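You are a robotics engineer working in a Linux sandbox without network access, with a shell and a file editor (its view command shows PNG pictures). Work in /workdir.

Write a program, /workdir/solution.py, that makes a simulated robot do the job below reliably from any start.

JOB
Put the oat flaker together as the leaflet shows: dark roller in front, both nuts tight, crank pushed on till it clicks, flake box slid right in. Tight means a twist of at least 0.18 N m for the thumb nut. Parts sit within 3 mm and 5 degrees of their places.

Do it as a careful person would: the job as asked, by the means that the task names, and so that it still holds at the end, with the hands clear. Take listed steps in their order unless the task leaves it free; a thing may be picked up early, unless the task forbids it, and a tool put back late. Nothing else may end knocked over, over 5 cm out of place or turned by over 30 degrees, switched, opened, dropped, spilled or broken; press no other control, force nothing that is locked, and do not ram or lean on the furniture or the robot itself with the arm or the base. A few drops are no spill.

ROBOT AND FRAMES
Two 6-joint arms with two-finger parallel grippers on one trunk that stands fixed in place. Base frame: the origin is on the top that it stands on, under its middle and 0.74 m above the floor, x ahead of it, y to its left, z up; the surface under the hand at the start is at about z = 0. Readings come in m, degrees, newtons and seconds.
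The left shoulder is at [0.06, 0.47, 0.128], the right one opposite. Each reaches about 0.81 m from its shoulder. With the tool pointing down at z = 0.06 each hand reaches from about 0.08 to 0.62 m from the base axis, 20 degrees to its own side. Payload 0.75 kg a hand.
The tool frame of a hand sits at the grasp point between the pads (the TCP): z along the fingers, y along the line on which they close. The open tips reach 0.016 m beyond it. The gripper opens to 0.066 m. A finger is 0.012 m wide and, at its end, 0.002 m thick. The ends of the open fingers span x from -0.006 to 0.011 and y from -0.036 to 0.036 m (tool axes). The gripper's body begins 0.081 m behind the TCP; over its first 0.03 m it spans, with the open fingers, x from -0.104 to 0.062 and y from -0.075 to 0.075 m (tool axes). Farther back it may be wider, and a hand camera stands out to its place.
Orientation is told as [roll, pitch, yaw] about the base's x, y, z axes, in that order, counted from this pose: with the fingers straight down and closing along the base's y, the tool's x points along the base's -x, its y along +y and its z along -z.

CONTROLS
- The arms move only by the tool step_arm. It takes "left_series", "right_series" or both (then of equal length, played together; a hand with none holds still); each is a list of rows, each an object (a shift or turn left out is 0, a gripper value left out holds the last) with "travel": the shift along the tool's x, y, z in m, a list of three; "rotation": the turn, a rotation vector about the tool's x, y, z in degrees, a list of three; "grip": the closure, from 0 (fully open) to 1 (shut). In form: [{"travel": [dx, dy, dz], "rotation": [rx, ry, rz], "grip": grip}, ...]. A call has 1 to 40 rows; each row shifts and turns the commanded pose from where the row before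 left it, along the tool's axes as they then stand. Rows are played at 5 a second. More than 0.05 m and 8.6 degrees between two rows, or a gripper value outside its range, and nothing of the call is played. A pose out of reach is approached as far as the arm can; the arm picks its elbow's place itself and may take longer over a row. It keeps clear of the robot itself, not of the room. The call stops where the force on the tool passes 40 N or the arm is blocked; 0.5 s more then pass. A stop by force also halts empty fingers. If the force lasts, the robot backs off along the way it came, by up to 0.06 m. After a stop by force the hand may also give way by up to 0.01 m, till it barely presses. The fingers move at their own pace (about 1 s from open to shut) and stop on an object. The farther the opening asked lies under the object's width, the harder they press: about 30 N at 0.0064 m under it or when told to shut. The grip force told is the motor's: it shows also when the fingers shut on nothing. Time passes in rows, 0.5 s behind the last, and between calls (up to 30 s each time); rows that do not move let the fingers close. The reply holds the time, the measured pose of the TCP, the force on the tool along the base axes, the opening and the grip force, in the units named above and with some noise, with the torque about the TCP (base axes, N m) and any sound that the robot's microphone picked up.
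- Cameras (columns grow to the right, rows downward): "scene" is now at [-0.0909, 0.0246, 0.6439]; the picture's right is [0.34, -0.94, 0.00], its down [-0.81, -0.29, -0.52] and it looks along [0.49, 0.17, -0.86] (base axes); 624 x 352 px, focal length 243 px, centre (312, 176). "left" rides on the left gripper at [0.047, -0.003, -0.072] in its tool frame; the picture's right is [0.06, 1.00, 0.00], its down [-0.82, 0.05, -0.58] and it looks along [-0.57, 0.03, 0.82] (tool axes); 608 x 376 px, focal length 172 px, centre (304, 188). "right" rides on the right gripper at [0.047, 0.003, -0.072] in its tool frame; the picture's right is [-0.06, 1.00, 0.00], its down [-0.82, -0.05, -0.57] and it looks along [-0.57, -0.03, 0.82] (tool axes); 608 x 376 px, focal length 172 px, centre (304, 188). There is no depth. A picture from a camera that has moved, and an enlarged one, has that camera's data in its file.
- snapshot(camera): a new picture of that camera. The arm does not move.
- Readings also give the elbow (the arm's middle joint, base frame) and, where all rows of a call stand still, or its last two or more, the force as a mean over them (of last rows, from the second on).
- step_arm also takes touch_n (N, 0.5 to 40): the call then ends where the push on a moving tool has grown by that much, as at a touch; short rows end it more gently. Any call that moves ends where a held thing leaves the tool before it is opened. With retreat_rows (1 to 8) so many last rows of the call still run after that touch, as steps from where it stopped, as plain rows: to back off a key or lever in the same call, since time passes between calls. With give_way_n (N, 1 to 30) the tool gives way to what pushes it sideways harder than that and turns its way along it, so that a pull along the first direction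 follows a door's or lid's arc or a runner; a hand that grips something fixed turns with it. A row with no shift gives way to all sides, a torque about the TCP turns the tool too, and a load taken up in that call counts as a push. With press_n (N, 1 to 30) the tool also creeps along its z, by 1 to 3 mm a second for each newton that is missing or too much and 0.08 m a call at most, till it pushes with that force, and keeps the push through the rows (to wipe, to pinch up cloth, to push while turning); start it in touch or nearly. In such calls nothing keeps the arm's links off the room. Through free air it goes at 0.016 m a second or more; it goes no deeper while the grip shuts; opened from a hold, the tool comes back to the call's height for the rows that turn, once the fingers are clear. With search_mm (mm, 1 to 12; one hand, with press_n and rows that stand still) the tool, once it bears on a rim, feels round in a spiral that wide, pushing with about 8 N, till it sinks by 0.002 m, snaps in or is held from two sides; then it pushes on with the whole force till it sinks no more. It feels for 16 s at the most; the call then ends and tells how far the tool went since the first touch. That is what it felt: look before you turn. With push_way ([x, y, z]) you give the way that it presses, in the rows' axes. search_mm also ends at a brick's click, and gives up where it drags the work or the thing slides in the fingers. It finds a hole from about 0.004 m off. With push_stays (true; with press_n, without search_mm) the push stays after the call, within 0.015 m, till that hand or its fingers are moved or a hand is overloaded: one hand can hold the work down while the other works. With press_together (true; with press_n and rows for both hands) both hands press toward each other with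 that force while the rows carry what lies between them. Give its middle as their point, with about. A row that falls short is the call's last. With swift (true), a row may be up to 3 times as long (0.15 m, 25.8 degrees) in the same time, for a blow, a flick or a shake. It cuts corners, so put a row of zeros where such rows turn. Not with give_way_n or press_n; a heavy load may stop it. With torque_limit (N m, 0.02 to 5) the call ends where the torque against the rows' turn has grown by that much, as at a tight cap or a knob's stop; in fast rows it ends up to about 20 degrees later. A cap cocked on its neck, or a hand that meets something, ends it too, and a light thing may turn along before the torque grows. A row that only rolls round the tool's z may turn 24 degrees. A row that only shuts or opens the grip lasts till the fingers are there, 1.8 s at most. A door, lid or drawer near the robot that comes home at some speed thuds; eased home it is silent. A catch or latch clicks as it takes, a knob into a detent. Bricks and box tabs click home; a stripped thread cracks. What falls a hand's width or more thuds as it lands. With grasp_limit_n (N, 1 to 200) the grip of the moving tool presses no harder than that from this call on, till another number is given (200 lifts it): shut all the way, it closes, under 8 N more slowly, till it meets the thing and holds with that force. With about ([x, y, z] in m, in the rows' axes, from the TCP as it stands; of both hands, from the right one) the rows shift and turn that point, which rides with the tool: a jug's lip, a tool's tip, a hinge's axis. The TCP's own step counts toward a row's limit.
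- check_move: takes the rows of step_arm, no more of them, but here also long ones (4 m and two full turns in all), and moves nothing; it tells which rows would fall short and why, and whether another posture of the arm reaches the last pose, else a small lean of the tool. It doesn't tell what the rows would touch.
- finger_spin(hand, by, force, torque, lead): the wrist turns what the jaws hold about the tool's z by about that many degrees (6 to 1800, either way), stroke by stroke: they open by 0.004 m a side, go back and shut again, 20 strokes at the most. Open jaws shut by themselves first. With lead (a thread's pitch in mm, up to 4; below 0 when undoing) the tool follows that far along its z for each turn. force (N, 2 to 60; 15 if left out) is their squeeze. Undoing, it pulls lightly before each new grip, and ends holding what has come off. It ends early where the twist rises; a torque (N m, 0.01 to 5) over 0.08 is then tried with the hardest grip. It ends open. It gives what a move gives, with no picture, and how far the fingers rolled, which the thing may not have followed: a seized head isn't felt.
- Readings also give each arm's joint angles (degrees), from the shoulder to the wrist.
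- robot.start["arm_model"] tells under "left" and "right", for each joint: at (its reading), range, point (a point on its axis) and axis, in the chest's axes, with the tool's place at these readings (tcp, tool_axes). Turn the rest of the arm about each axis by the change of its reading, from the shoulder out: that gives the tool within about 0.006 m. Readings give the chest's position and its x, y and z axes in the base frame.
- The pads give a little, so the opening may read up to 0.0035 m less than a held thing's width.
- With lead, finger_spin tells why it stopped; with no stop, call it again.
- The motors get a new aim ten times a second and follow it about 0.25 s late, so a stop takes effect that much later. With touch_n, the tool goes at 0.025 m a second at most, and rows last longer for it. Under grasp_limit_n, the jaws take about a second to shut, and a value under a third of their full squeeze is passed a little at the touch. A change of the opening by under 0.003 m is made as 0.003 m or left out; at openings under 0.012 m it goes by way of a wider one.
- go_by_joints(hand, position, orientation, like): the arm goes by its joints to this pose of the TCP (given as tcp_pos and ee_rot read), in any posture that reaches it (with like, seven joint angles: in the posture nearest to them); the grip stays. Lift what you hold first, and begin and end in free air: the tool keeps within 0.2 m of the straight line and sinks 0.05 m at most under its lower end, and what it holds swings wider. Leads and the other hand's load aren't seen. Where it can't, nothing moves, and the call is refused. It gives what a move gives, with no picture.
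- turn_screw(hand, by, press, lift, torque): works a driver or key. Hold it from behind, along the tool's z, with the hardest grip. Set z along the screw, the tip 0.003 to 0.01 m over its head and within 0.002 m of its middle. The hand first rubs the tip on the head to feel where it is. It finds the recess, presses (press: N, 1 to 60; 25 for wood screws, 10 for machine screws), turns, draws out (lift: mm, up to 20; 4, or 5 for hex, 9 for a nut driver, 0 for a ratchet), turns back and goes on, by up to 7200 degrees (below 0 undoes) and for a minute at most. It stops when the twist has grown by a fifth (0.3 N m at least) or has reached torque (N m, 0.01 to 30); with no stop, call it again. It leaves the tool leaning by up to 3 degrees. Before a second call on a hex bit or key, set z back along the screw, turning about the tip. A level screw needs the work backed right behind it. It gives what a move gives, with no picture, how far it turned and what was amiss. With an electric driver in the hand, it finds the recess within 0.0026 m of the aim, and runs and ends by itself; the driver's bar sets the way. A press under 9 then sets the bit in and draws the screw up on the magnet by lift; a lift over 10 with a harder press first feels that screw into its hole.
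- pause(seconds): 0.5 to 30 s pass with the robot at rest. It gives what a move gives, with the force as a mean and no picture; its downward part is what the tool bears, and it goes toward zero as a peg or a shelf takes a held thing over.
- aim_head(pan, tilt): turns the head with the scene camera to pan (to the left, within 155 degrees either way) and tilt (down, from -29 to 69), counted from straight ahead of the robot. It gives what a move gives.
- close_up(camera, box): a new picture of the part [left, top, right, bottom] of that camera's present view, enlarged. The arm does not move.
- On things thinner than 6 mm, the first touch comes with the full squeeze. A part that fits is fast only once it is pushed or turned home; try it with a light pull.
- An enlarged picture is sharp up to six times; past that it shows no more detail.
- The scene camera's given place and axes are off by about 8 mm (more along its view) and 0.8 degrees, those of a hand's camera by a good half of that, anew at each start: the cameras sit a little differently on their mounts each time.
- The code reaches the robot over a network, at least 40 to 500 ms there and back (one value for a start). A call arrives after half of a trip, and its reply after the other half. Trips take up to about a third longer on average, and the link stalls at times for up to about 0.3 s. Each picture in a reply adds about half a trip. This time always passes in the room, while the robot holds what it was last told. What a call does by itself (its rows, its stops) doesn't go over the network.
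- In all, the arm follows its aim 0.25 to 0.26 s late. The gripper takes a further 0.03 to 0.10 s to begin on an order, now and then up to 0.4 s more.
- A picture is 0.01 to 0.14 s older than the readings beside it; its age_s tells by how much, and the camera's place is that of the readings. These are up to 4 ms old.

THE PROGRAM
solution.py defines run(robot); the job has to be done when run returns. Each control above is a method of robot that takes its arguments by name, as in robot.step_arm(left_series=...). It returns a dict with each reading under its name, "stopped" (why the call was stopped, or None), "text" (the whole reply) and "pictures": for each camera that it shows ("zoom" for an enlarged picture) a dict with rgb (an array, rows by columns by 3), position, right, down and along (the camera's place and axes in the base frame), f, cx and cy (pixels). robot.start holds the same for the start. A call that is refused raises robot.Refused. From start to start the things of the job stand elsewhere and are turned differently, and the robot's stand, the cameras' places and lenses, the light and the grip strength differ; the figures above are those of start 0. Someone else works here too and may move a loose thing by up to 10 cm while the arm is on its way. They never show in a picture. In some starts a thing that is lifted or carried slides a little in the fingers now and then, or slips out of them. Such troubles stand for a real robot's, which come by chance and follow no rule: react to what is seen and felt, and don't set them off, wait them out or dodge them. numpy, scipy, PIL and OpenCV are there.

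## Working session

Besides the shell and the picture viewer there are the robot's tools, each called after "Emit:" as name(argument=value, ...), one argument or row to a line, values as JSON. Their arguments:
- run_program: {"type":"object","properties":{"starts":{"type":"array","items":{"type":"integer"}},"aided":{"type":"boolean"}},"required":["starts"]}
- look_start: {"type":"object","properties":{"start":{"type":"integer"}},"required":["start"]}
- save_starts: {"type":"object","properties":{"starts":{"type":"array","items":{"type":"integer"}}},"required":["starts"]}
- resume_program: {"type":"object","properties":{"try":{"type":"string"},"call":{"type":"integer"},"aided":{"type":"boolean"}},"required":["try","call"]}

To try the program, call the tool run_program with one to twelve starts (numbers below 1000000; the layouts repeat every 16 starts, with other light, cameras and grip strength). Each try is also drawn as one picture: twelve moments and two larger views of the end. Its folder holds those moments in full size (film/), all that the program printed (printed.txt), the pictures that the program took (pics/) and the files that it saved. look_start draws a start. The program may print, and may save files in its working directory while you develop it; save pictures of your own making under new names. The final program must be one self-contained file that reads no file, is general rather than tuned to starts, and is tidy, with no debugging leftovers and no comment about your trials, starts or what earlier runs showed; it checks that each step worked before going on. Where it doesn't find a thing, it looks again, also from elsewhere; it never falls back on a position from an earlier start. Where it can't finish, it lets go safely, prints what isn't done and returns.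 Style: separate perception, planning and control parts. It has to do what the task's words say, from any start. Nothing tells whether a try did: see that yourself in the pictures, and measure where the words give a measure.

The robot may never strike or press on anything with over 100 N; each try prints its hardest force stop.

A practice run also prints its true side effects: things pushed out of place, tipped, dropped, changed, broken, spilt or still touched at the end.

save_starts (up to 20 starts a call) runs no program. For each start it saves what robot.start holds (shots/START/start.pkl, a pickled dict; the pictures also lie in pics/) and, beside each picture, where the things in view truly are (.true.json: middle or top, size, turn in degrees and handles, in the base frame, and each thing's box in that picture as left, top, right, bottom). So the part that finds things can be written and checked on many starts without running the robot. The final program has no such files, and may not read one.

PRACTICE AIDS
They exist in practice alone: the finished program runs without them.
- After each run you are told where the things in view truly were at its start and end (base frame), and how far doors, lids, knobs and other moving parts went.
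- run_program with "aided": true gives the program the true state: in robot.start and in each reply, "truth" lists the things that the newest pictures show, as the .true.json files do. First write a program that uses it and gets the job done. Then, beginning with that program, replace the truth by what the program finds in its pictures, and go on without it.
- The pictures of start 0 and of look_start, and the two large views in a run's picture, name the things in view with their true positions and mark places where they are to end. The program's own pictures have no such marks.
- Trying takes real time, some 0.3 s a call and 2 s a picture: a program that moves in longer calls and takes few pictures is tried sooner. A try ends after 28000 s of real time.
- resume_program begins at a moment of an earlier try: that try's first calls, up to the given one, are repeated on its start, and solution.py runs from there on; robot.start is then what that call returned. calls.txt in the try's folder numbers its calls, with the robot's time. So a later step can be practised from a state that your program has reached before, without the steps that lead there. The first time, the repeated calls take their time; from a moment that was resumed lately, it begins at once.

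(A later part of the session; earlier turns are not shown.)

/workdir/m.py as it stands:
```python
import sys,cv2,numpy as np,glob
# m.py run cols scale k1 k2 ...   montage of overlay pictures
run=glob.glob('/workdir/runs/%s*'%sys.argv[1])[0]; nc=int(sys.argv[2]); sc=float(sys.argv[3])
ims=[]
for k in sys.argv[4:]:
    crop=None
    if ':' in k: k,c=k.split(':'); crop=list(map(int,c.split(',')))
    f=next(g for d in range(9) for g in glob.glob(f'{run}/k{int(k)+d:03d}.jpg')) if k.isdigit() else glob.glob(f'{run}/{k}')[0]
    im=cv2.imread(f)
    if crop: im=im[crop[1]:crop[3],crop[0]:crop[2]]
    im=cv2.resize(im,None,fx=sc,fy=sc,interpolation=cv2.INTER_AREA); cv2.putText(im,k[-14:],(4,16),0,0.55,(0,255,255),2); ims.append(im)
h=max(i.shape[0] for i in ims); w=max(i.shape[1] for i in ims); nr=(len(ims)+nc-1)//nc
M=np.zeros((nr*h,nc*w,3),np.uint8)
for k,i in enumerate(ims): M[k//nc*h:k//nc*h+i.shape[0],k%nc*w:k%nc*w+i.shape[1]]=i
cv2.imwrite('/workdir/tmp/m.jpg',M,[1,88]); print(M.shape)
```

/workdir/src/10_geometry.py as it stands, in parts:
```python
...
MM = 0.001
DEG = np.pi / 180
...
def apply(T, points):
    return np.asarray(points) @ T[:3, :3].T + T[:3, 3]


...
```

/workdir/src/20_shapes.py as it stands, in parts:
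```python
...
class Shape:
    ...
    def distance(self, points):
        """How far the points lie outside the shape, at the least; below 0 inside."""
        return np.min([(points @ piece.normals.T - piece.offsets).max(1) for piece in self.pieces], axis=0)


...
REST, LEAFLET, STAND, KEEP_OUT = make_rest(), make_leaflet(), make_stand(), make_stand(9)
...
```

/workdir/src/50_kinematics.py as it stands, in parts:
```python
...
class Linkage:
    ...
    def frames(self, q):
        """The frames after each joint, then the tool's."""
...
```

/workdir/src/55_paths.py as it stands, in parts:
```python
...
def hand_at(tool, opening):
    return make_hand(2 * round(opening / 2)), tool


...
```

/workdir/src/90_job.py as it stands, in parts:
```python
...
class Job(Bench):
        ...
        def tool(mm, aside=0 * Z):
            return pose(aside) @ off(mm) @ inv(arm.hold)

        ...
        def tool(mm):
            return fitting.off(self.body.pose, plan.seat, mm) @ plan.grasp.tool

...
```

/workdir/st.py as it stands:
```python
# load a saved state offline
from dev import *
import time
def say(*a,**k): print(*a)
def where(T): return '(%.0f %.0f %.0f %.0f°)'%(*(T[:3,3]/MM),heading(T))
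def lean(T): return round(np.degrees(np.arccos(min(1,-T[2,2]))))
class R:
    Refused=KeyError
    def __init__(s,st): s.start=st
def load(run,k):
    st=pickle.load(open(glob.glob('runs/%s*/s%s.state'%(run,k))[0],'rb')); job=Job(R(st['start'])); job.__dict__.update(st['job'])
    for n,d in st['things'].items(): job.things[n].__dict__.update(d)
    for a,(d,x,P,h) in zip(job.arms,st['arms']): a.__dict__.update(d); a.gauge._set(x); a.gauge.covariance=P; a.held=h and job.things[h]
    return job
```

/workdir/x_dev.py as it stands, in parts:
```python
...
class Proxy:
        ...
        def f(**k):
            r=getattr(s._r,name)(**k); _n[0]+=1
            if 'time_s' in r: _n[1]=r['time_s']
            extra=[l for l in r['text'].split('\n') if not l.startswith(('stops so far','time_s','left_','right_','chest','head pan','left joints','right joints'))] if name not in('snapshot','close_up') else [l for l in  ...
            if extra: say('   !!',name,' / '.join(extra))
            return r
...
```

View /workdir/tmp/m.jpg

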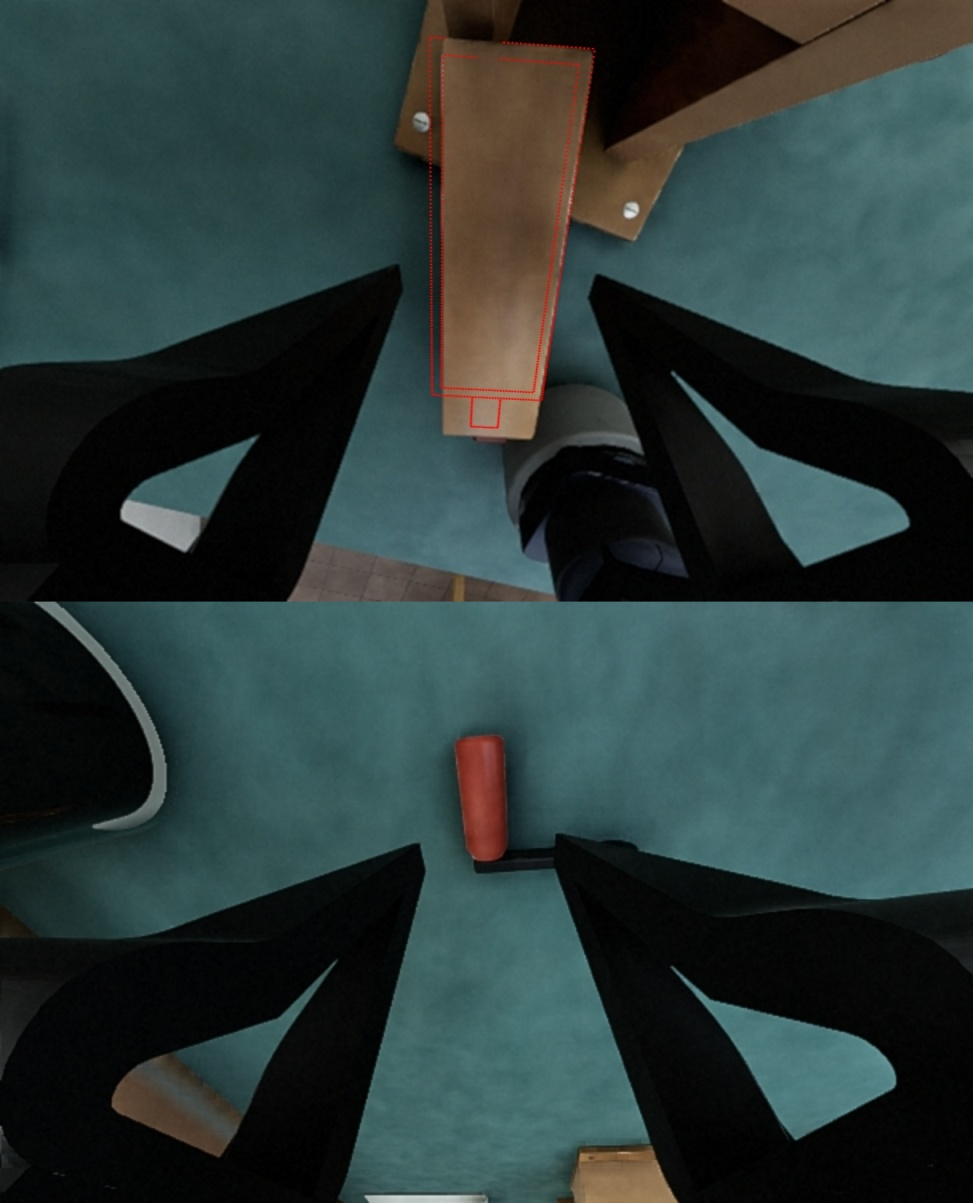

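```bash
cd /workdir && grep -H "slipped out\|no longer where" runs/0[3-5]*/log.txt | grep TROUBLE | sed 's/runs\///; s/\/log.txt:/ /; s/TROUBLE Mishap(.the//; s/slipped out of the fingers.)/SLIP/; s/is no longer where it was.)/moved/' | awk '{k=$1; $1="";$3=""; a[k]=a[k]" |"$0} END{for(k in a) print k, substr(a[k],1,170)}' | sort; python m.py 050_start52 3 0.42 203 209 221 268 274 310
```

```text
031_start4  | 589  TROUBLE the crank is no longer where it was | 595  TROUBLE the crank is no longer where it was | 601  TROUBLE the crank is no longer where it was | 607  TROUBLE t
041_start19  | 172  TROUBLE the hopper is no longer where it was
044_start37  | 206  TROUBLE the first nut is no longer where it was
044_start40  | 135  TROUBLE the hopper is no longer where it was
044_start41  | 388  TROUBLE the second nut slipped out of the fingers
045_start43  | 495  crank moved
047_start43  | 593  flake box SLIP
048_start46  | 623  flake box moved | 637  flake box SLIP
048_start47  | 648  flake box SLIP
049_start56  | 340  second nut moved
049_start57  | 412  second nut moved
049_start58  | 241  first nut SLIP
049_start59  | 303  second nut moved
050_start49  | 594  flake box SLIP
050_start52  | 193  first nut SLIP | 257  first nut SLIP | 274  first nut moved | 293  first nut moved | 310  first nut moved | 331  first nut moved
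050_start61  | 261  first nut SLIP
050_start63  | 177  first nut moved | 609  flake box SLIP | 620  flake box moved | 710  flake box moved | 723  flake box moved | 737  flake box moved
050_start72  | 351  second nut moved
(632, 1533, 3)
```

View /workdir/tmp/m.jpg

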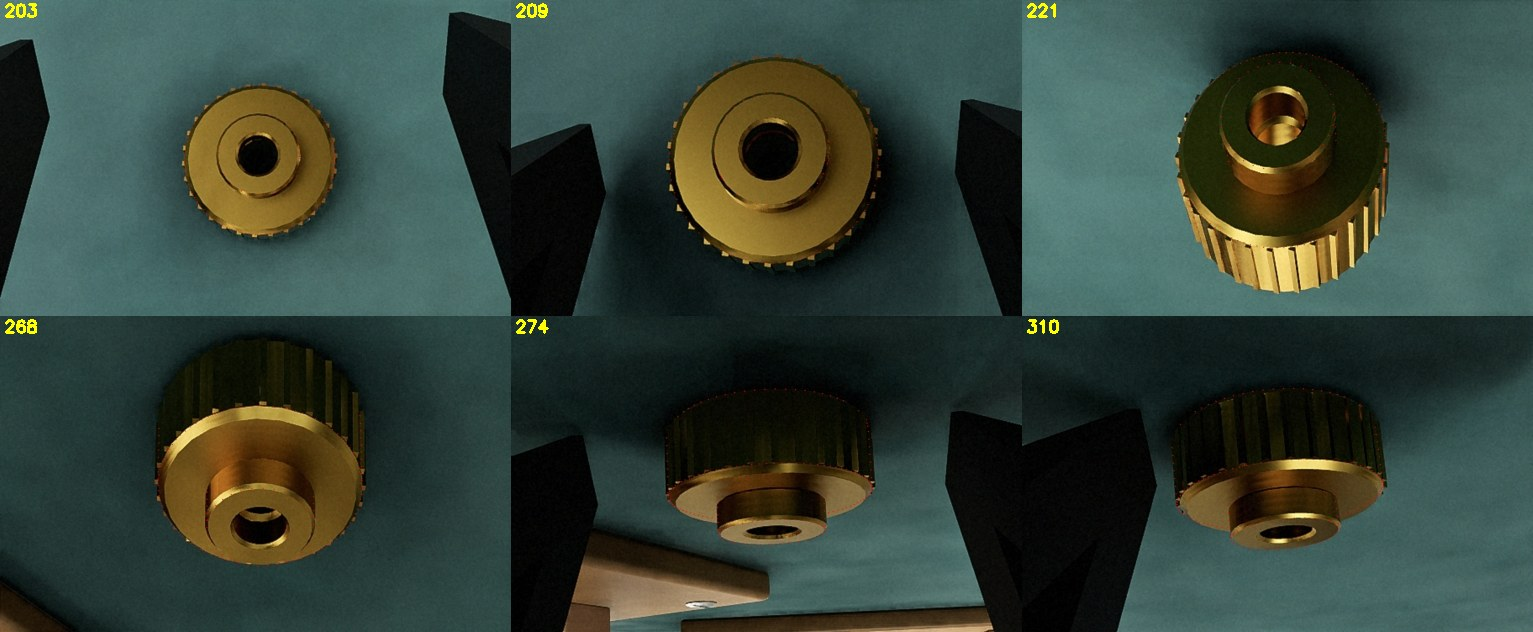

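```bash
cd /workdir && cat src/30_vision.py
```

```text
# ======================================================================================
# Perception: pictures, colours, and fitting shapes to what the pictures show
# ======================================================================================

HUES = {"wood": (-63, -26, 0.13), "brass": (-110, -64, 0.15), "red": (-24, 12, 0.38), "green": (-166, -120, 0.16)}


class Picture:
    """A picture with its camera's pose; tint is the table top's colour in that camera."""

    def __init__(self, data, camera=None, tint=None):
        self.f, self.cx, self.cy = data["f"], data["cx"] - 0.5, data["cy"] - 0.5
        self.camera = camera
        if camera is None:
            axes = Rotation.from_matrix(np.c_[data["right"], data["down"], data["along"]]).as_matrix()
            self.camera = pose(data["position"], axes)
        self.rgb = np.asarray(data["rgb"], np.float32)
        self.height, self.width = self.rgb.shape[:2]
        self.smooth = cv2.GaussianBlur(self.rgb, (0, 0), 0.7)
        self.tone = np.log(self.smooth + 25)
        self.valid = np.ones((self.height, self.width), bool)
        self.tint = self.table_colour() if tint is None else tint

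    def chroma(self):
        level = np.log(self.smooth + 8)
        return level[..., 0] - level[..., 1], level[..., 2] - level[..., 1], self.smooth[..., 1]

    def table_colour(self):
        red, blue, green = self.chroma()
        top = (red < -0.2) & (blue > -0.17) & (green > 50)
        return np.median([red[top], blue[top], green[top]], axis=1) if top.sum() > 500 else np.array([-0.37, 0, 110])

    def mask(self, stuff):
        """The pixels that have this stuff's colour, with the table top as the measure of the light."""
        red, blue, green = self.chroma()
        red, blue, light = red - self.tint[0] - 0.35, blue - self.tint[1] + 0.025, green / self.tint[2]
        hue, depth = np.arctan2(blue, red) / DEG, np.hypot(red, blue)
        if stuff in HUES:
            low, high, least = HUES[stuff]
            return (hue > low) & (hue < high) & (depth > least) & (self.smooth.max(2) > 14)
        if stuff == "black":
            return (light < 0.25) | (light < 0.7) & (depth < 0.22)
        return (light > 0.75) & (depth < 0.17)

    def towards(self, point, radius, size):
        """What a camera at the same place would see that has a ball round point fill a square picture."""
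        sight = point - self.camera[:3, 3]
        right = unit(np.cross(self.camera[:3, 1], sight))
        axes = np.c_[right, np.cross(unit(sight), right), unit(sight)]
        f = size / 2 * norm(sight) / radius
        grid = np.stack(np.meshgrid(*[(np.arange(size) + 0.5 - size / 2) / f] * 2) + (np.ones((size, size)),), axis=2)
        pixels = self.project(self.camera[:3, 3] + grid @ axes.T)
        source = cv2.GaussianBlur(self.rgb, (0, 0), 0.35 * self.f / f) if self.f > 1.5 * f else self.rgb
        view = Picture(dict(rgb=sample(source, pixels), f=f, cx=size / 2, cy=size / 2),
                       pose(self.camera[:3, 3], axes), self.tint)
        view.valid = self.shows(pixels)
        return view

    def project(self, points):
        local = apply(inv(self.camera), points)
        depth = np.maximum(local[..., 2:], 1e-3)
        return local[..., :2] / depth * self.f + (self.cx, self.cy)

    def rays(self, pixels):
        flat = (np.asarray(pixels, float) - (self.cx, self.cy)) / self.f
        return np.insert(flat, 2, 1.0, axis=-1) @ self.camera[:3, :3].T

    def on_level(self, pixels, z):
        rays, eye = self.rays(pixels), self.camera[:3, 3]
        return eye + rays * (z - eye[2]) / np.minimum(rays[..., 2:], -1e-3)

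    def pixel_size(self, point):
        return max((point - self.camera[:3, 3]) @ self.camera[:3, 2], 0.03) / self.f

    def shows(self, pixels, border=0):
        return np.all((pixels > border) & (pixels < np.array([self.width, self.height]) - 1 - border), axis=-1)

    def outline(self, shape, T, stuff=None, grow=0):
        """The mask of the pixels that the shape covers."""
        mask = np.zeros((self.height, self.width), np.uint8)
        for piece in shape.pieces:
            if stuff is None or piece.stuff == stuff:
                corners = apply(T, piece.corners)
                if np.max((corners - self.camera[:3, 3]) @ self.camera[:3, 2]) < 0:
                    continue
                pixels = np.clip(self.project(corners), -2e4, 2e4)
                cv2.fillConvexPoly(mask, cv2.convexHull(np.round(pixels * 8).astype(np.int32)), 1, shift=3)
        return cv2.dilate(mask, np.ones((2 * grow + 1,) * 2, np.uint8)) if grow else mask


def sample(image, pixels):
    pixels = pixels.astype(np.float32)
    return cv2.remap(image, pixels[..., 0], pixels[..., 1], cv2.INTER_LINEAR, borderMode=cv2.BORDER_REPLICATE)


def visible_edges(picture, shape, T, screens, most=500):
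    """Indices of the shape's edge points that the picture shows; screens are (shape, pose, margin)."""
    eye = apply(inv(T), picture.camera[:3, 3])
    sight = unit(eye - shape.points)
    a, b = np.sum(sight * shape.first, axis=1), np.sum(sight * shape.second, axis=1)
    chosen = np.where(shape.sharp, np.maximum(a, b) > 0.05, a * b < 0)
    chosen &= np.abs(np.sum(sight * shape.tangents, axis=1)) < 0.97
    local = apply(inv(picture.camera) @ T, shape.points)
    pixels = picture.project(apply(T, shape.points))
    index = np.flatnonzero(chosen & picture.shows(pixels, 3) & (local[:, 2] > 0.02))
    if len(index) > 2 * most:
        index = index[np.linspace(0, len(index) - 1, 2 * most).astype(int)]
    index = index[~shape.hides(eye, shape.points[index] + MM * sight[index], -0.05 * MM)]
    for other, place, margin in screens:
        into = inv(place) @ T
        lifted = shape.points[index] + (MM + max(margin, 0)) * sight[index]
        index = index[~other.hides(apply(into, eye), apply(into, lifted), margin)]
    return index


class Trace:
    """The colour steps that lie across a shape's edges in one picture."""

    def __init__(self, picture, shape, T, screens, reach):
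        self.picture = picture
        index = visible_edges(picture, shape, T, screens)
        self.points = shape.points[index]
        self.count = len(index)
        if not self.count:
            return
        self.pixels = picture.project(apply(T, self.points))
        along = unit(picture.project(apply(T, self.points + 1e-4 * shape.tangents[index])) - self.pixels)
        self.across = np.c_[-along[:, 1], along[:, 0]]
        offsets = np.arange(-reach - 2, reach + 3)
        line = self.pixels[:, None] + offsets[None, :, None] * self.across[:, None]
        tone = sum(sample(picture.tone, line + k * along[:, None]) for k in (-2, -1, 0, 1, 2)) / 5
        step = np.linalg.norm(tone[:, 2:] - tone[:, :-2], axis=2)
        before, here, after = step[:, :-2], step[:, 1:-1], step[:, 2:]
        peak = (here >= before) & (here > after) & (here > 0.04) & picture.shows(line[:, 2:-2])
        self.offsets = offsets[2:-2] + 0.5 * (after - before) / np.maximum(2 * here - before - after, 1e-6)
        self.strength = np.where(peak, here / (here + 0.15), 0)

    def match(self, T, width):
        """Per edge point: how far off the likeliest step lies, its weight, and the rate per twist of T."""
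        camera, world = self.picture.camera, apply(T, self.points)
        moved = np.sum((self.picture.project(world) - self.pixels) * self.across, axis=1)
        miss = self.offsets - moved[:, None]
        weight = self.strength * np.exp(-0.5 * (miss / width) ** 2)
        best = np.arange(self.count), weight.argmax(1)
        local = apply(inv(camera), world)
        pull = np.c_[self.across, -np.sum(self.across * local[:, :2], axis=1) / local[:, 2]]
        pull = (pull * self.picture.f / local[:, 2:]) @ camera[:3, :3].T
        return miss[best], weight[best], np.c_[pull, np.cross(world - T[:3, 3], pull)]


class Fit:
    """A fitted pose, what the pictures alone tell of it, and the share of its edges that were found."""

    def __init__(self, T, information, support, count):
        self.pose, self.information, self.support, self.count = T, information, support, count

    def covariance(self):
        return np.linalg.inv(self.information + np.diag(spread(100, 30) ** -2))


def fit_shape(pictures, shape, guess, doubt, screens=(), widths=(6, 3, 1.5, 1.0), start=None):
    """Move the shape from guess, which is trusted to within doubt, until its edges lie on the pictures'."""
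    T = guess if start is None else start
    prior = np.diag(1 / doubt ** 2) if doubt.ndim == 1 else np.linalg.inv(doubt)
    information, found, count = np.zeros((6, 6)), 0, 0
    for width in widths:
        traces = [Trace(picture, shape, T, screens, int(2.5 * width + 2)) for picture in pictures]
        traces = [trace for trace in traces if trace.count]
        for _ in range(5):
            information, push, found, count = np.zeros((6, 6)), np.zeros(6), 0, 0
            for trace in traces:
                miss, weight, rate = trace.match(T, width)
                found += np.sum((weight > 0) & (np.abs(miss) < 1.5))
                count += trace.count
                weight = weight * min(1.0, 60 / trace.count) / width ** 2
                information += rate.T @ (rate * weight[:, None])
                push += rate.T @ (weight * miss)
            T = nudge(T, np.linalg.solve(information + prior, push + prior @ gap(T, guess)))
    return Fit(T, information, found / max(count, 1), count)


def match_outline(view, shape, poses, screens, slack):
    """Slide the shape's coloured outline, in each of the poses, up to slack pixels over the view.

    Gives (score, pose, pixel shift) for each pose, the best first. A score of 1 means that all of the outline
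    has the right colour and nothing round it has."""
    eye, middle = view.camera[:3, 3], apply(poses[0], shape.middle)
    stuffs = [stuff for stuff in shape.stuffs if stuff != "steel"]
    clear, votes = view.valid.copy(), {stuff: view.mask(stuff) for stuff in stuffs}
    for other, place, _ in screens:
        skin = apply(place, other.skin)
        if skin[:, 2].max() > min(middle[2], eye[2]) and np.linalg.norm(skin - eye, axis=1).min() < norm(middle - eye):
            clear &= view.outline(other, place, grow=1) == 0
        for stuff in set(stuffs) & set(other.stuffs):
            votes[stuff] &= view.outline(other, place, stuff, grow=1) == 0
    votes = {stuff: np.pad((mask & clear).astype(np.float32), slack) for stuff, mask in votes.items()}
    unseen = np.pad((~clear).astype(np.float32), slack, constant_values=1)
    results = []
    for T in poses:
        whole = view.outline(shape, T)
        total, shares = 0, 0
        for stuff in stuffs:
            inner = view.outline(shape, T, stuff)
            ring = cv2.dilate(inner, np.ones((9, 9), np.uint8)) & ~whole
            if inner.sum() < 8:
                continue
            weights = (inner / inner.sum() - ring / max(ring.sum(), 1)).astype(np.float32)
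            hidden = cv2.matchTemplate(unseen, (inner / inner.sum()).astype(np.float32), cv2.TM_CCORR)
            share = np.sqrt(inner.sum())
            total += share * cv2.matchTemplate(votes[stuff], weights, cv2.TM_CCORR) / np.sqrt(np.maximum(1 - hidden, 0.2))
            shares += share
        if shares:
            _, score, _, where = cv2.minMaxLoc(total / shares)
            results.append((score, T, np.array(where) - slack))
    return sorted(results, key=lambda result: -result[0])


def colour_match(picture, shape, T, screens):
    """How far the shape's colours show where they should and not round it (up to 1), and the share of it in view."""
    view = picture.towards(apply(T, shape.middle), 1.2 * shape.radius, 80)
    eye, rays = view.camera[:3, 3], view.rays(np.indices((80, 80))[::-1].reshape(2, -1).T)

    def depths(solid, place, margin):
        return solid.meets(apply(inv(place), eye), rays @ place[:3, :3], margin).reshape(-1, 80, 80)

    own = depths(shape, T, 0)
    whole, front = np.isfinite(own.min(0)), np.array([piece.stuff for piece in shape.pieces])[own.argmin(0)]
    clear, alike = view.valid.copy(), {stuff: np.zeros_like(whole) for stuff in shape.stuffs}
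    for other, place, margin in screens:
        for piece, depth in zip(other.pieces, depths(other, place, max(margin, 0))):
            clear &= ~whole | (depth > own.min(0) - 2 * MM)
            if piece.stuff in alike:
                alike[piece.stuff] |= np.isfinite(depth)
    total, shares = 0, 0
    for stuff in set(shape.stuffs) - {"steel"}:
        inner, mask = whole & clear & (front == stuff), view.mask(stuff)
        ring = (cv2.dilate(inner.astype(np.uint8), np.ones((7, 7), np.uint8)) > 0) & ~whole & clear & ~alike[stuff]
        if inner.sum() > 12:
            total += np.sqrt(inner.sum()) * (mask[inner].mean() - mask[ring].sum() / max(ring.sum(), 20))
            shares += np.sqrt(inner.sum())
    return total / max(shares, 1), (whole & clear).sum() / max(whole.sum(), 1)


def swing(view, pixels):
    """The turn about the camera that moves the middle of the view by so many pixels."""
    return view.camera @ pose(axes=turn(np.array([-pixels[1], pixels[0], 0]) / view.f)) @ inv(view.camera)


def catch(picture, shape, guess, screens):
    """The shape's pose in a picture whose camera may be turned by several degrees from where it is read."""
    view = picture.towards(apply(guess, shape.middle), 1.35 * shape.radius, 120)
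    rolls = [view.camera @ spin(Z, roll) @ inv(view.camera) @ guess for roll in range(-9, 10, 3)]
    fits = [fit_shape([picture], shape, swing(view, pixels) @ T, spread(15, 5), screens, (8, 6, 4, 3, 2, 1.5, 1, 1))
            for _, T, pixels in match_outline(view, shape, rolls, screens, 18)[:3]]
    return max(fits, key=lambda fit: fit.support, default=Fit(guess, np.zeros((6, 6)), 0, 0))


def track(picture, shape, guess, doubt, screens):
    """Fit a shape whose pose is known to within the covariance doubt, searching as widely as that calls for."""
    sizes = np.sqrt(np.diag(doubt))
    play = sizes[:3].max() + 0.5 * sizes[3:].max() * shape.radius
    rough = np.clip(play / picture.pixel_size(apply(guess, shape.middle)), 2, 12)
    fits = [fit_shape([picture], shape, guess, doubt, screens, np.geomspace(rough, 1, 5))]
    if fits[0].support < 0.85:
        fits.append(fit_shape([picture], shape, guess, 4 * doubt, screens, np.geomspace(2.5 * rough, 1, 8)))
    return max(fits, key=lambda fit: fit.support)


def track_nut(picture, guess, doubt, screens, start):
    """Fit a nut in an enlarged picture. Either edge of its chamfer can pass for the other, so try several distances."""
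    fits = [fit_shape([picture], NUT, guess, doubt, screens, (9, 6, 4, 2.5, 1.5, 1.2), start)]
    ray = unit(apply(fits[0].pose, 14 * MM * Z) - picture.camera[:3, 3])
    fits += [fit_shape([picture], NUT, guess, doubt, screens, (4, 2.5, 1.5, 1.2), pose(ray * mm * MM) @ fits[0].pose)
             for mm in (-3, 3, -6, 6)]
    return max(fits, key=lambda fit: fit.support)


def find_mount(data, nominal, opening):
    """Where a hand's camera truly sits in the tool's frame, from the outline of the fingers in its picture."""
    picture, fingers = Picture(data, nominal), make_fingertips(opening)
    dark = (picture.rgb.max(2) < 0.4 * picture.tint[2]).astype(np.float32) - 0.5
    u, v = np.round(picture.project(np.array([PAD_X, 0, FINGER_TIP]) * MM)).astype(int)
    rows, columns, slack = slice(v - 27, v + 48), slice(u - 115, u + 115), 30
    starts = []
    for depth in range(-9, 10, 3):
        T = pose(nominal[:3, 2] * depth * MM)
        inner = picture.outline(fingers, T).astype(np.float32)
        pattern = (2 * inner - cv2.dilate(inner, np.ones((15, 15))))[rows, columns]
        window = dark[rows.start - slack:rows.stop + slack, columns.start - slack:columns.stop + slack]
        _, score, _, where = cv2.minMaxLoc(cv2.matchTemplate(window, pattern, cv2.TM_CCORR))
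        across = nominal[:3, :2] @ (np.array(where) - slack) * picture.pixel_size(FINGER_TIP * MM * Z)
        starts.append((score / np.abs(pattern).sum(), pose(across) @ T))
    fits = [fit_shape([picture], fingers, T, spread(4, 0.01), widths=(4, 3, 2, 1.5, 1, 1))
            for _, T in sorted(starts, key=lambda start: -start[0])[:3]]
    best = max(fits, key=lambda fit: fit.support)
    return inv(best.pose) @ nominal, best.support
```

```bash
cd /workdir && echo "lost:"; grep -h -B1 "TROUBLE Mishap('the .* is no longer where" runs/04*/log.txt runs/05*/log.txt | grep spot | sed 's/\[.*\]//' | awk '{$1="";$2="";$3=""; printf "%s;",$0}'; echo; echo "kept, low:"; grep -h "  spot " runs/04[4-9]*/log.txt runs/05*/log.txt | sed 's/\[.*\]//' | awk '$(NF-2)<0.45 || $(NF-1)<0.7 {$1="";$2="";$3=""; printf "%s;",$0}' | cut -c1-1500; echo; sed -n '/CHECKPOINT s7/,/CHECKPOINT s45/p' runs/050_start73/log.txt | grep -vE "sight" | cut -c1-190 | head -40; for r in 044_start41 049_start58 050_start61; do grep -A7 "TROUBLE.*slipped" runs/$r/log.txt | grep -E "TROUBLE|search|PLAN"; done
```

```text
lost:
   crank 0.02 0.25 387;   flake box 0.08 0.31 571;   second nut 0.00 0.00 212;   second nut 0.00 0.05 212;   second nut 0.00 0.01 160;   first nut 0.09 0.81 158;   first nut 0.09 0.81 157;   first nut 0.25 0.78 155;   first nut 0.25 0.84 159;   first nut 0.00 0.00 202;   flake box 0.39 0.57 553;   flake box 0.37 0.53 551;   flake box 0.36 0.52 552;   flake box 0.37 0.50 545;   second nut 0.00 0.00 209;
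kept, low:
   first nut 0.37 0.96 134;   first nut 0.41 0.96 134;   hopper 0.06 0.26 628;   second nut 0.50 0.69 140;   crank 0.02 0.25 387;   flake box 0.08 0.31 571;   second nut 0.00 0.00 212;   second nut 0.00 0.05 212;   second nut 0.00 0.01 160;   first nut 0.42 0.83 155;   first nut 0.42 0.81 147;   first nut 0.09 0.81 158;   first nut 0.09 0.81 157;   first nut 0.25 0.78 155;   first nut 0.25 0.84 159;   first nut 0.00 0.00 202;   flake box 0.39 0.57 553;   flake box 0.37 0.53 551;   flake box 0.36 0.52 552;   flake box 0.40 0.59 550;   flake box 0.37 0.50 545;   second nut 0.00 0.00 209;

606 1124 CHECKPOINT s7 call 606
607 1124 PLAN crank right 3.3 direct lean 20 tilt 0
608 1133    move right dq [ 24.72 -55.99 106.54  19.91 -65.42  67.08] err [-0.05 -0.38 -0.25 -1.13  0.18  0.49] F [0.2 0.1 2. ]
609 1133   spot crank [  0.4   0.5  -1.0 | 0.49 -0.48 -0.08] 0.73 0.83 383
610 1135    move right dq [ 0.22  4.13  3.39  4.29 -7.32 -4.41] err [ 0.43  0.22  0.04 -0.31 -0.42  1.18] F [0.1 0.3 2.6]
611 1135   spot crank [ -0.3   0.4  -1.9 |-0.40 -0.35  0.61] 0.66 0.76 391
612 1138    move right dq [-0.29  6.3   2.28  6.32 -7.29 -8.67] err [ 0.33 -0.09 -0.11  0.24  0.19  0.13] F [-1.3 -8.3 14. ]
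613 1138   spot crank [ -0.4   0.3  -0.3 |-1.71 -0.72 -0.56] 0.61 0.76 387
613 1138   at grasp [  1.8  -0.7  -0.9 |-1.73 -0.89 -0.65]
614 1141    move right dq [ 0.76  0.54 -0.97 -4.59  1.04  5.51] err [ 0.06 -0.43  0.15 -0.7   0.05  0.12] F [  6.3 -10.8  30.3]
615 1141   spot crank [ -0.1   0.2  -0.6 |-1.41 -0.58 -0.48] 0.67 0.85 393
615 1141   at grasp [ -0.6   0.7  -1.3 |-1.44 -0.07 -1.01]
616 1143    !! step_arm stopped in row 1 (right hand): the force on the tool passed its limit at 50 N (the readings are from after the stop); the commanded pose is now the measured one
616 1143    STOP stopped in row 1 (right hand): the force on the tool passed its limit at 50 N (the readings are from after the stop); the commanded pose is now the measured one
616 1143   closed 40.3 of 19.6
617 1144 TROUBLE Trouble('the fingers missed the crank')
618 1145    move right dq [ 0.05 -9.   -4.61 -7.09 12.81  8.49] err [ 0.36 -0.55  0.03 -0.42  0.75  0.29] F [-0.6  0.  -2.7]
619 1145 PLAN crank right 7.4 direct lean 15 tilt 0
620 1150    move right dq [ 2.83  3.46 -4.91 -7.28  5.71  9.69] err [-0.25  0.76  0.29  0.08 -0.41  0.16] F [ 0.8 -3.3 -0.9]
621 1150   spot crank [ -0.1  -0.4  -0.3 |-0.07 -0.54 -0.37] 0.69 0.79 403
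622 1153    move right dq [ 0.78  2.54  2.54  0.04 -5.84 -0.12] err [-0.13  0.49 -0.53 -0.04  0.09  0.31] F [-0.7  0.7  2.6]
623 1153   spot crank [ -0.3  -0.2  -0.4 |-0.09 -0.25  0.57] 0.75 0.86 395
624 1156    move right dq [ 0.16  4.74  3.09  1.64 -7.78 -2.9 ] err [-0.02  0.31 -0.71  0.15  0.59 -0.33] F [ 3.6 -4.4 18.7]
625 1156   spot crank [ -0.0   0.1  -0.3 |-0.19  0.10  0.03] 0.70 0.86 391
625 1156   at grasp [  0.2  -2.9  -1.4 | 0.04  0.11 -0.24]
626 1159    move right dq [-0.16 -0.26  0.71  0.31 -0.47 -0.21] err [-0.25 -0.69  0.36 -0.01  0.17 -0.14] F [ 3.5 -7.1 24.4]
627 1159   spot crank [ -0.3   0.0  -0.0 |-0.13  0.00  0.03] 0.74 0.90 401
627 1159   at grasp [ -1.1   1.6  -1.5 |-0.22  0.15  0.13]
628 1162    move right dq [ 0.17  0.7  -0.36  0.25 -0.09 -0.16] err [ 0.24 -0.47  0.17  0.27  0.27 -0.17] F [ 0.7 -8.9 28.8]
629 1162   spot crank [  0.3   0.0  -0.1 |-0.04 -0.04 -0.04] 0.70 0.86 396
629 1162   at grasp [  1.8   0.9  -1.4 |-0.05 -0.11 -0.28]
630 1164   closed 19.0 of 19.6
631 1165    move right dq [ 0.   -7.44 -4.04 -2.43 11.33  3.09] err [-0.04 -0.57  1.06 -0.2  -1.02  0.25] F [-1.1  0.3 -4. ]
632 1165   hold crank [  0.5  -0.5   0.2 |-0.21  0.65 -0.34] 0.84 [  0.5  -0.5   0.1 |-0.33  0.72 -0.38] 0.84 371 w 19.0
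633 1169    move right dq [-33.51  15.6  -26.93   3.07  10.01  -7.05] err [ 0.53  1.56 -1.23  0.21  0.58  0.55] F [ 1.2 -0.4  1.2]
634 1169   hold crank [  0.8  -0.6  -0.4 | 0.68  0.16  0.22] 0.80 [  0.9  -0.8  -0.9 | 0.86 -0.46  0.41] 0.80 377 w 19.0
635 1172    move right dq [ 0.96  1.67 -2.85  0.02  1.08  0.5 ] err [-0.42 -0.53  0.78  0.17 -0.02 -0.63] F [-0.7 -3.7 -1. ]
636 1172   hold crank [  0.7  -0.6  -0.3 | 0.77  0.07  0.19] 0.79 [  0.9  -0.8  -1.2 | 1.03 -1.15  0.51] 0.81 377 w 19.0
636 1172   hover [ -1.0  -3.8  -0.7 |-0.08 -0.01  0.14]
637 1175    move right dq [ 0.21  0.54 -0.81 -0.05  0.16  0.41] err [-0.16 -0.04  0.32  0.26 -0.22 -0.46] F [-1.2 -3.8 -1.3]
388 680 TROUBLE the second nut slipped out of the fingers
393 684 search second nut [0.   0.74] (212 -299 0 -1°)
393 684 PLAN second nut right 3.5 direct
241 355 TROUBLE Mishap('the first nut slipped out of the fingers')
245 358 search first nut [0.73 0.46 0.71 0.54] (314 -283 0 0°)
248 362 search first nut [0.65 0.26 0.74 0.5 ] (316 -285 13 -167°)
248 362 PLAN first nut right 14.7 (261 -178 13 150°) lean 140 tilt 0
261 410 TROUBLE Mishap('the first nut slipped out of the fingers')
265 415 search first nut [0.77 0.27 0.6  0.5 ] (131 6 0 -1°)
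268 422 search first nut [0.82 0.19 0.5  0.43] (130 6 -0 -2°)
268 422 PLAN first nut left 2.1 direct lean 0 tilt 0
```

```bash
cd /workdir && python m.py 050_start73 2 0.6 611 615 623 629; python - <<'E'
from st import *
job=load('050_start73',7); a=job.arms[1]; th=job.things['crank']
print(np.round(a.linkage.limits/DEG).T, np.round(a.q/DEG), where(th.pose))
q=a.q+np.array([24.72+.22-.29+.76,-55.99+4.13+6.3+.54,106.54+3.39+2.28-.97,19.91+4.29+6.32-4.59,-65.42-7.32-7.29+1.04,67.08-4.41-8.67+5.51])*DEG
T=a.gauge.tool(q); print(np.round(q/DEG),np.round(T[:3]*[1,1,1,1000],2))
h=hand_at(T,42); 
for i,p in enumerate(h[0].pieces):
    c=apply(T,p.corners); print(i,'lowest %.0f'%(c[:,2].min()/MM),'stand %.0f'%(STAND.distance(c).min()/MM))
print([np.round(f[:3,3]/MM) for f in a.linkage.frames(q)])
E
```

```text
(902, 1460, 3)
[[-175. -104.    2. -175. -105. -175.]
 [ 175.   70.  178.  175.  126.  175.]] [  57.   36.   38.   -4.  109. -119.] (57 -204 10 27°)
[ 82.  -9. 149.  22.  30. -60.] [[   0.42   -0.89   -0.16   61.31]
 [  -0.84   -0.45    0.29 -211.54]
 [  -0.33    0.01   -0.94   15.79]]
0 lowest -2 stand 98
1 lowest 50 stand 84
2 lowest -2 stand 133
3 lowest 49 stand 123
4 lowest 83 stand 78
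5 lowest 55 stand 70
6 lowest 123 stand 104
7 lowest 109 stand 90
[array([  60., -470.,  128.]), array([  60., -470.,  128.]), array([  62., -458.,  434.]), array([  88., -267.,  204.]), array([  88., -267.,  204.]), array([  88., -267.,  204.]), array([  56., -220.,   12.])]
```

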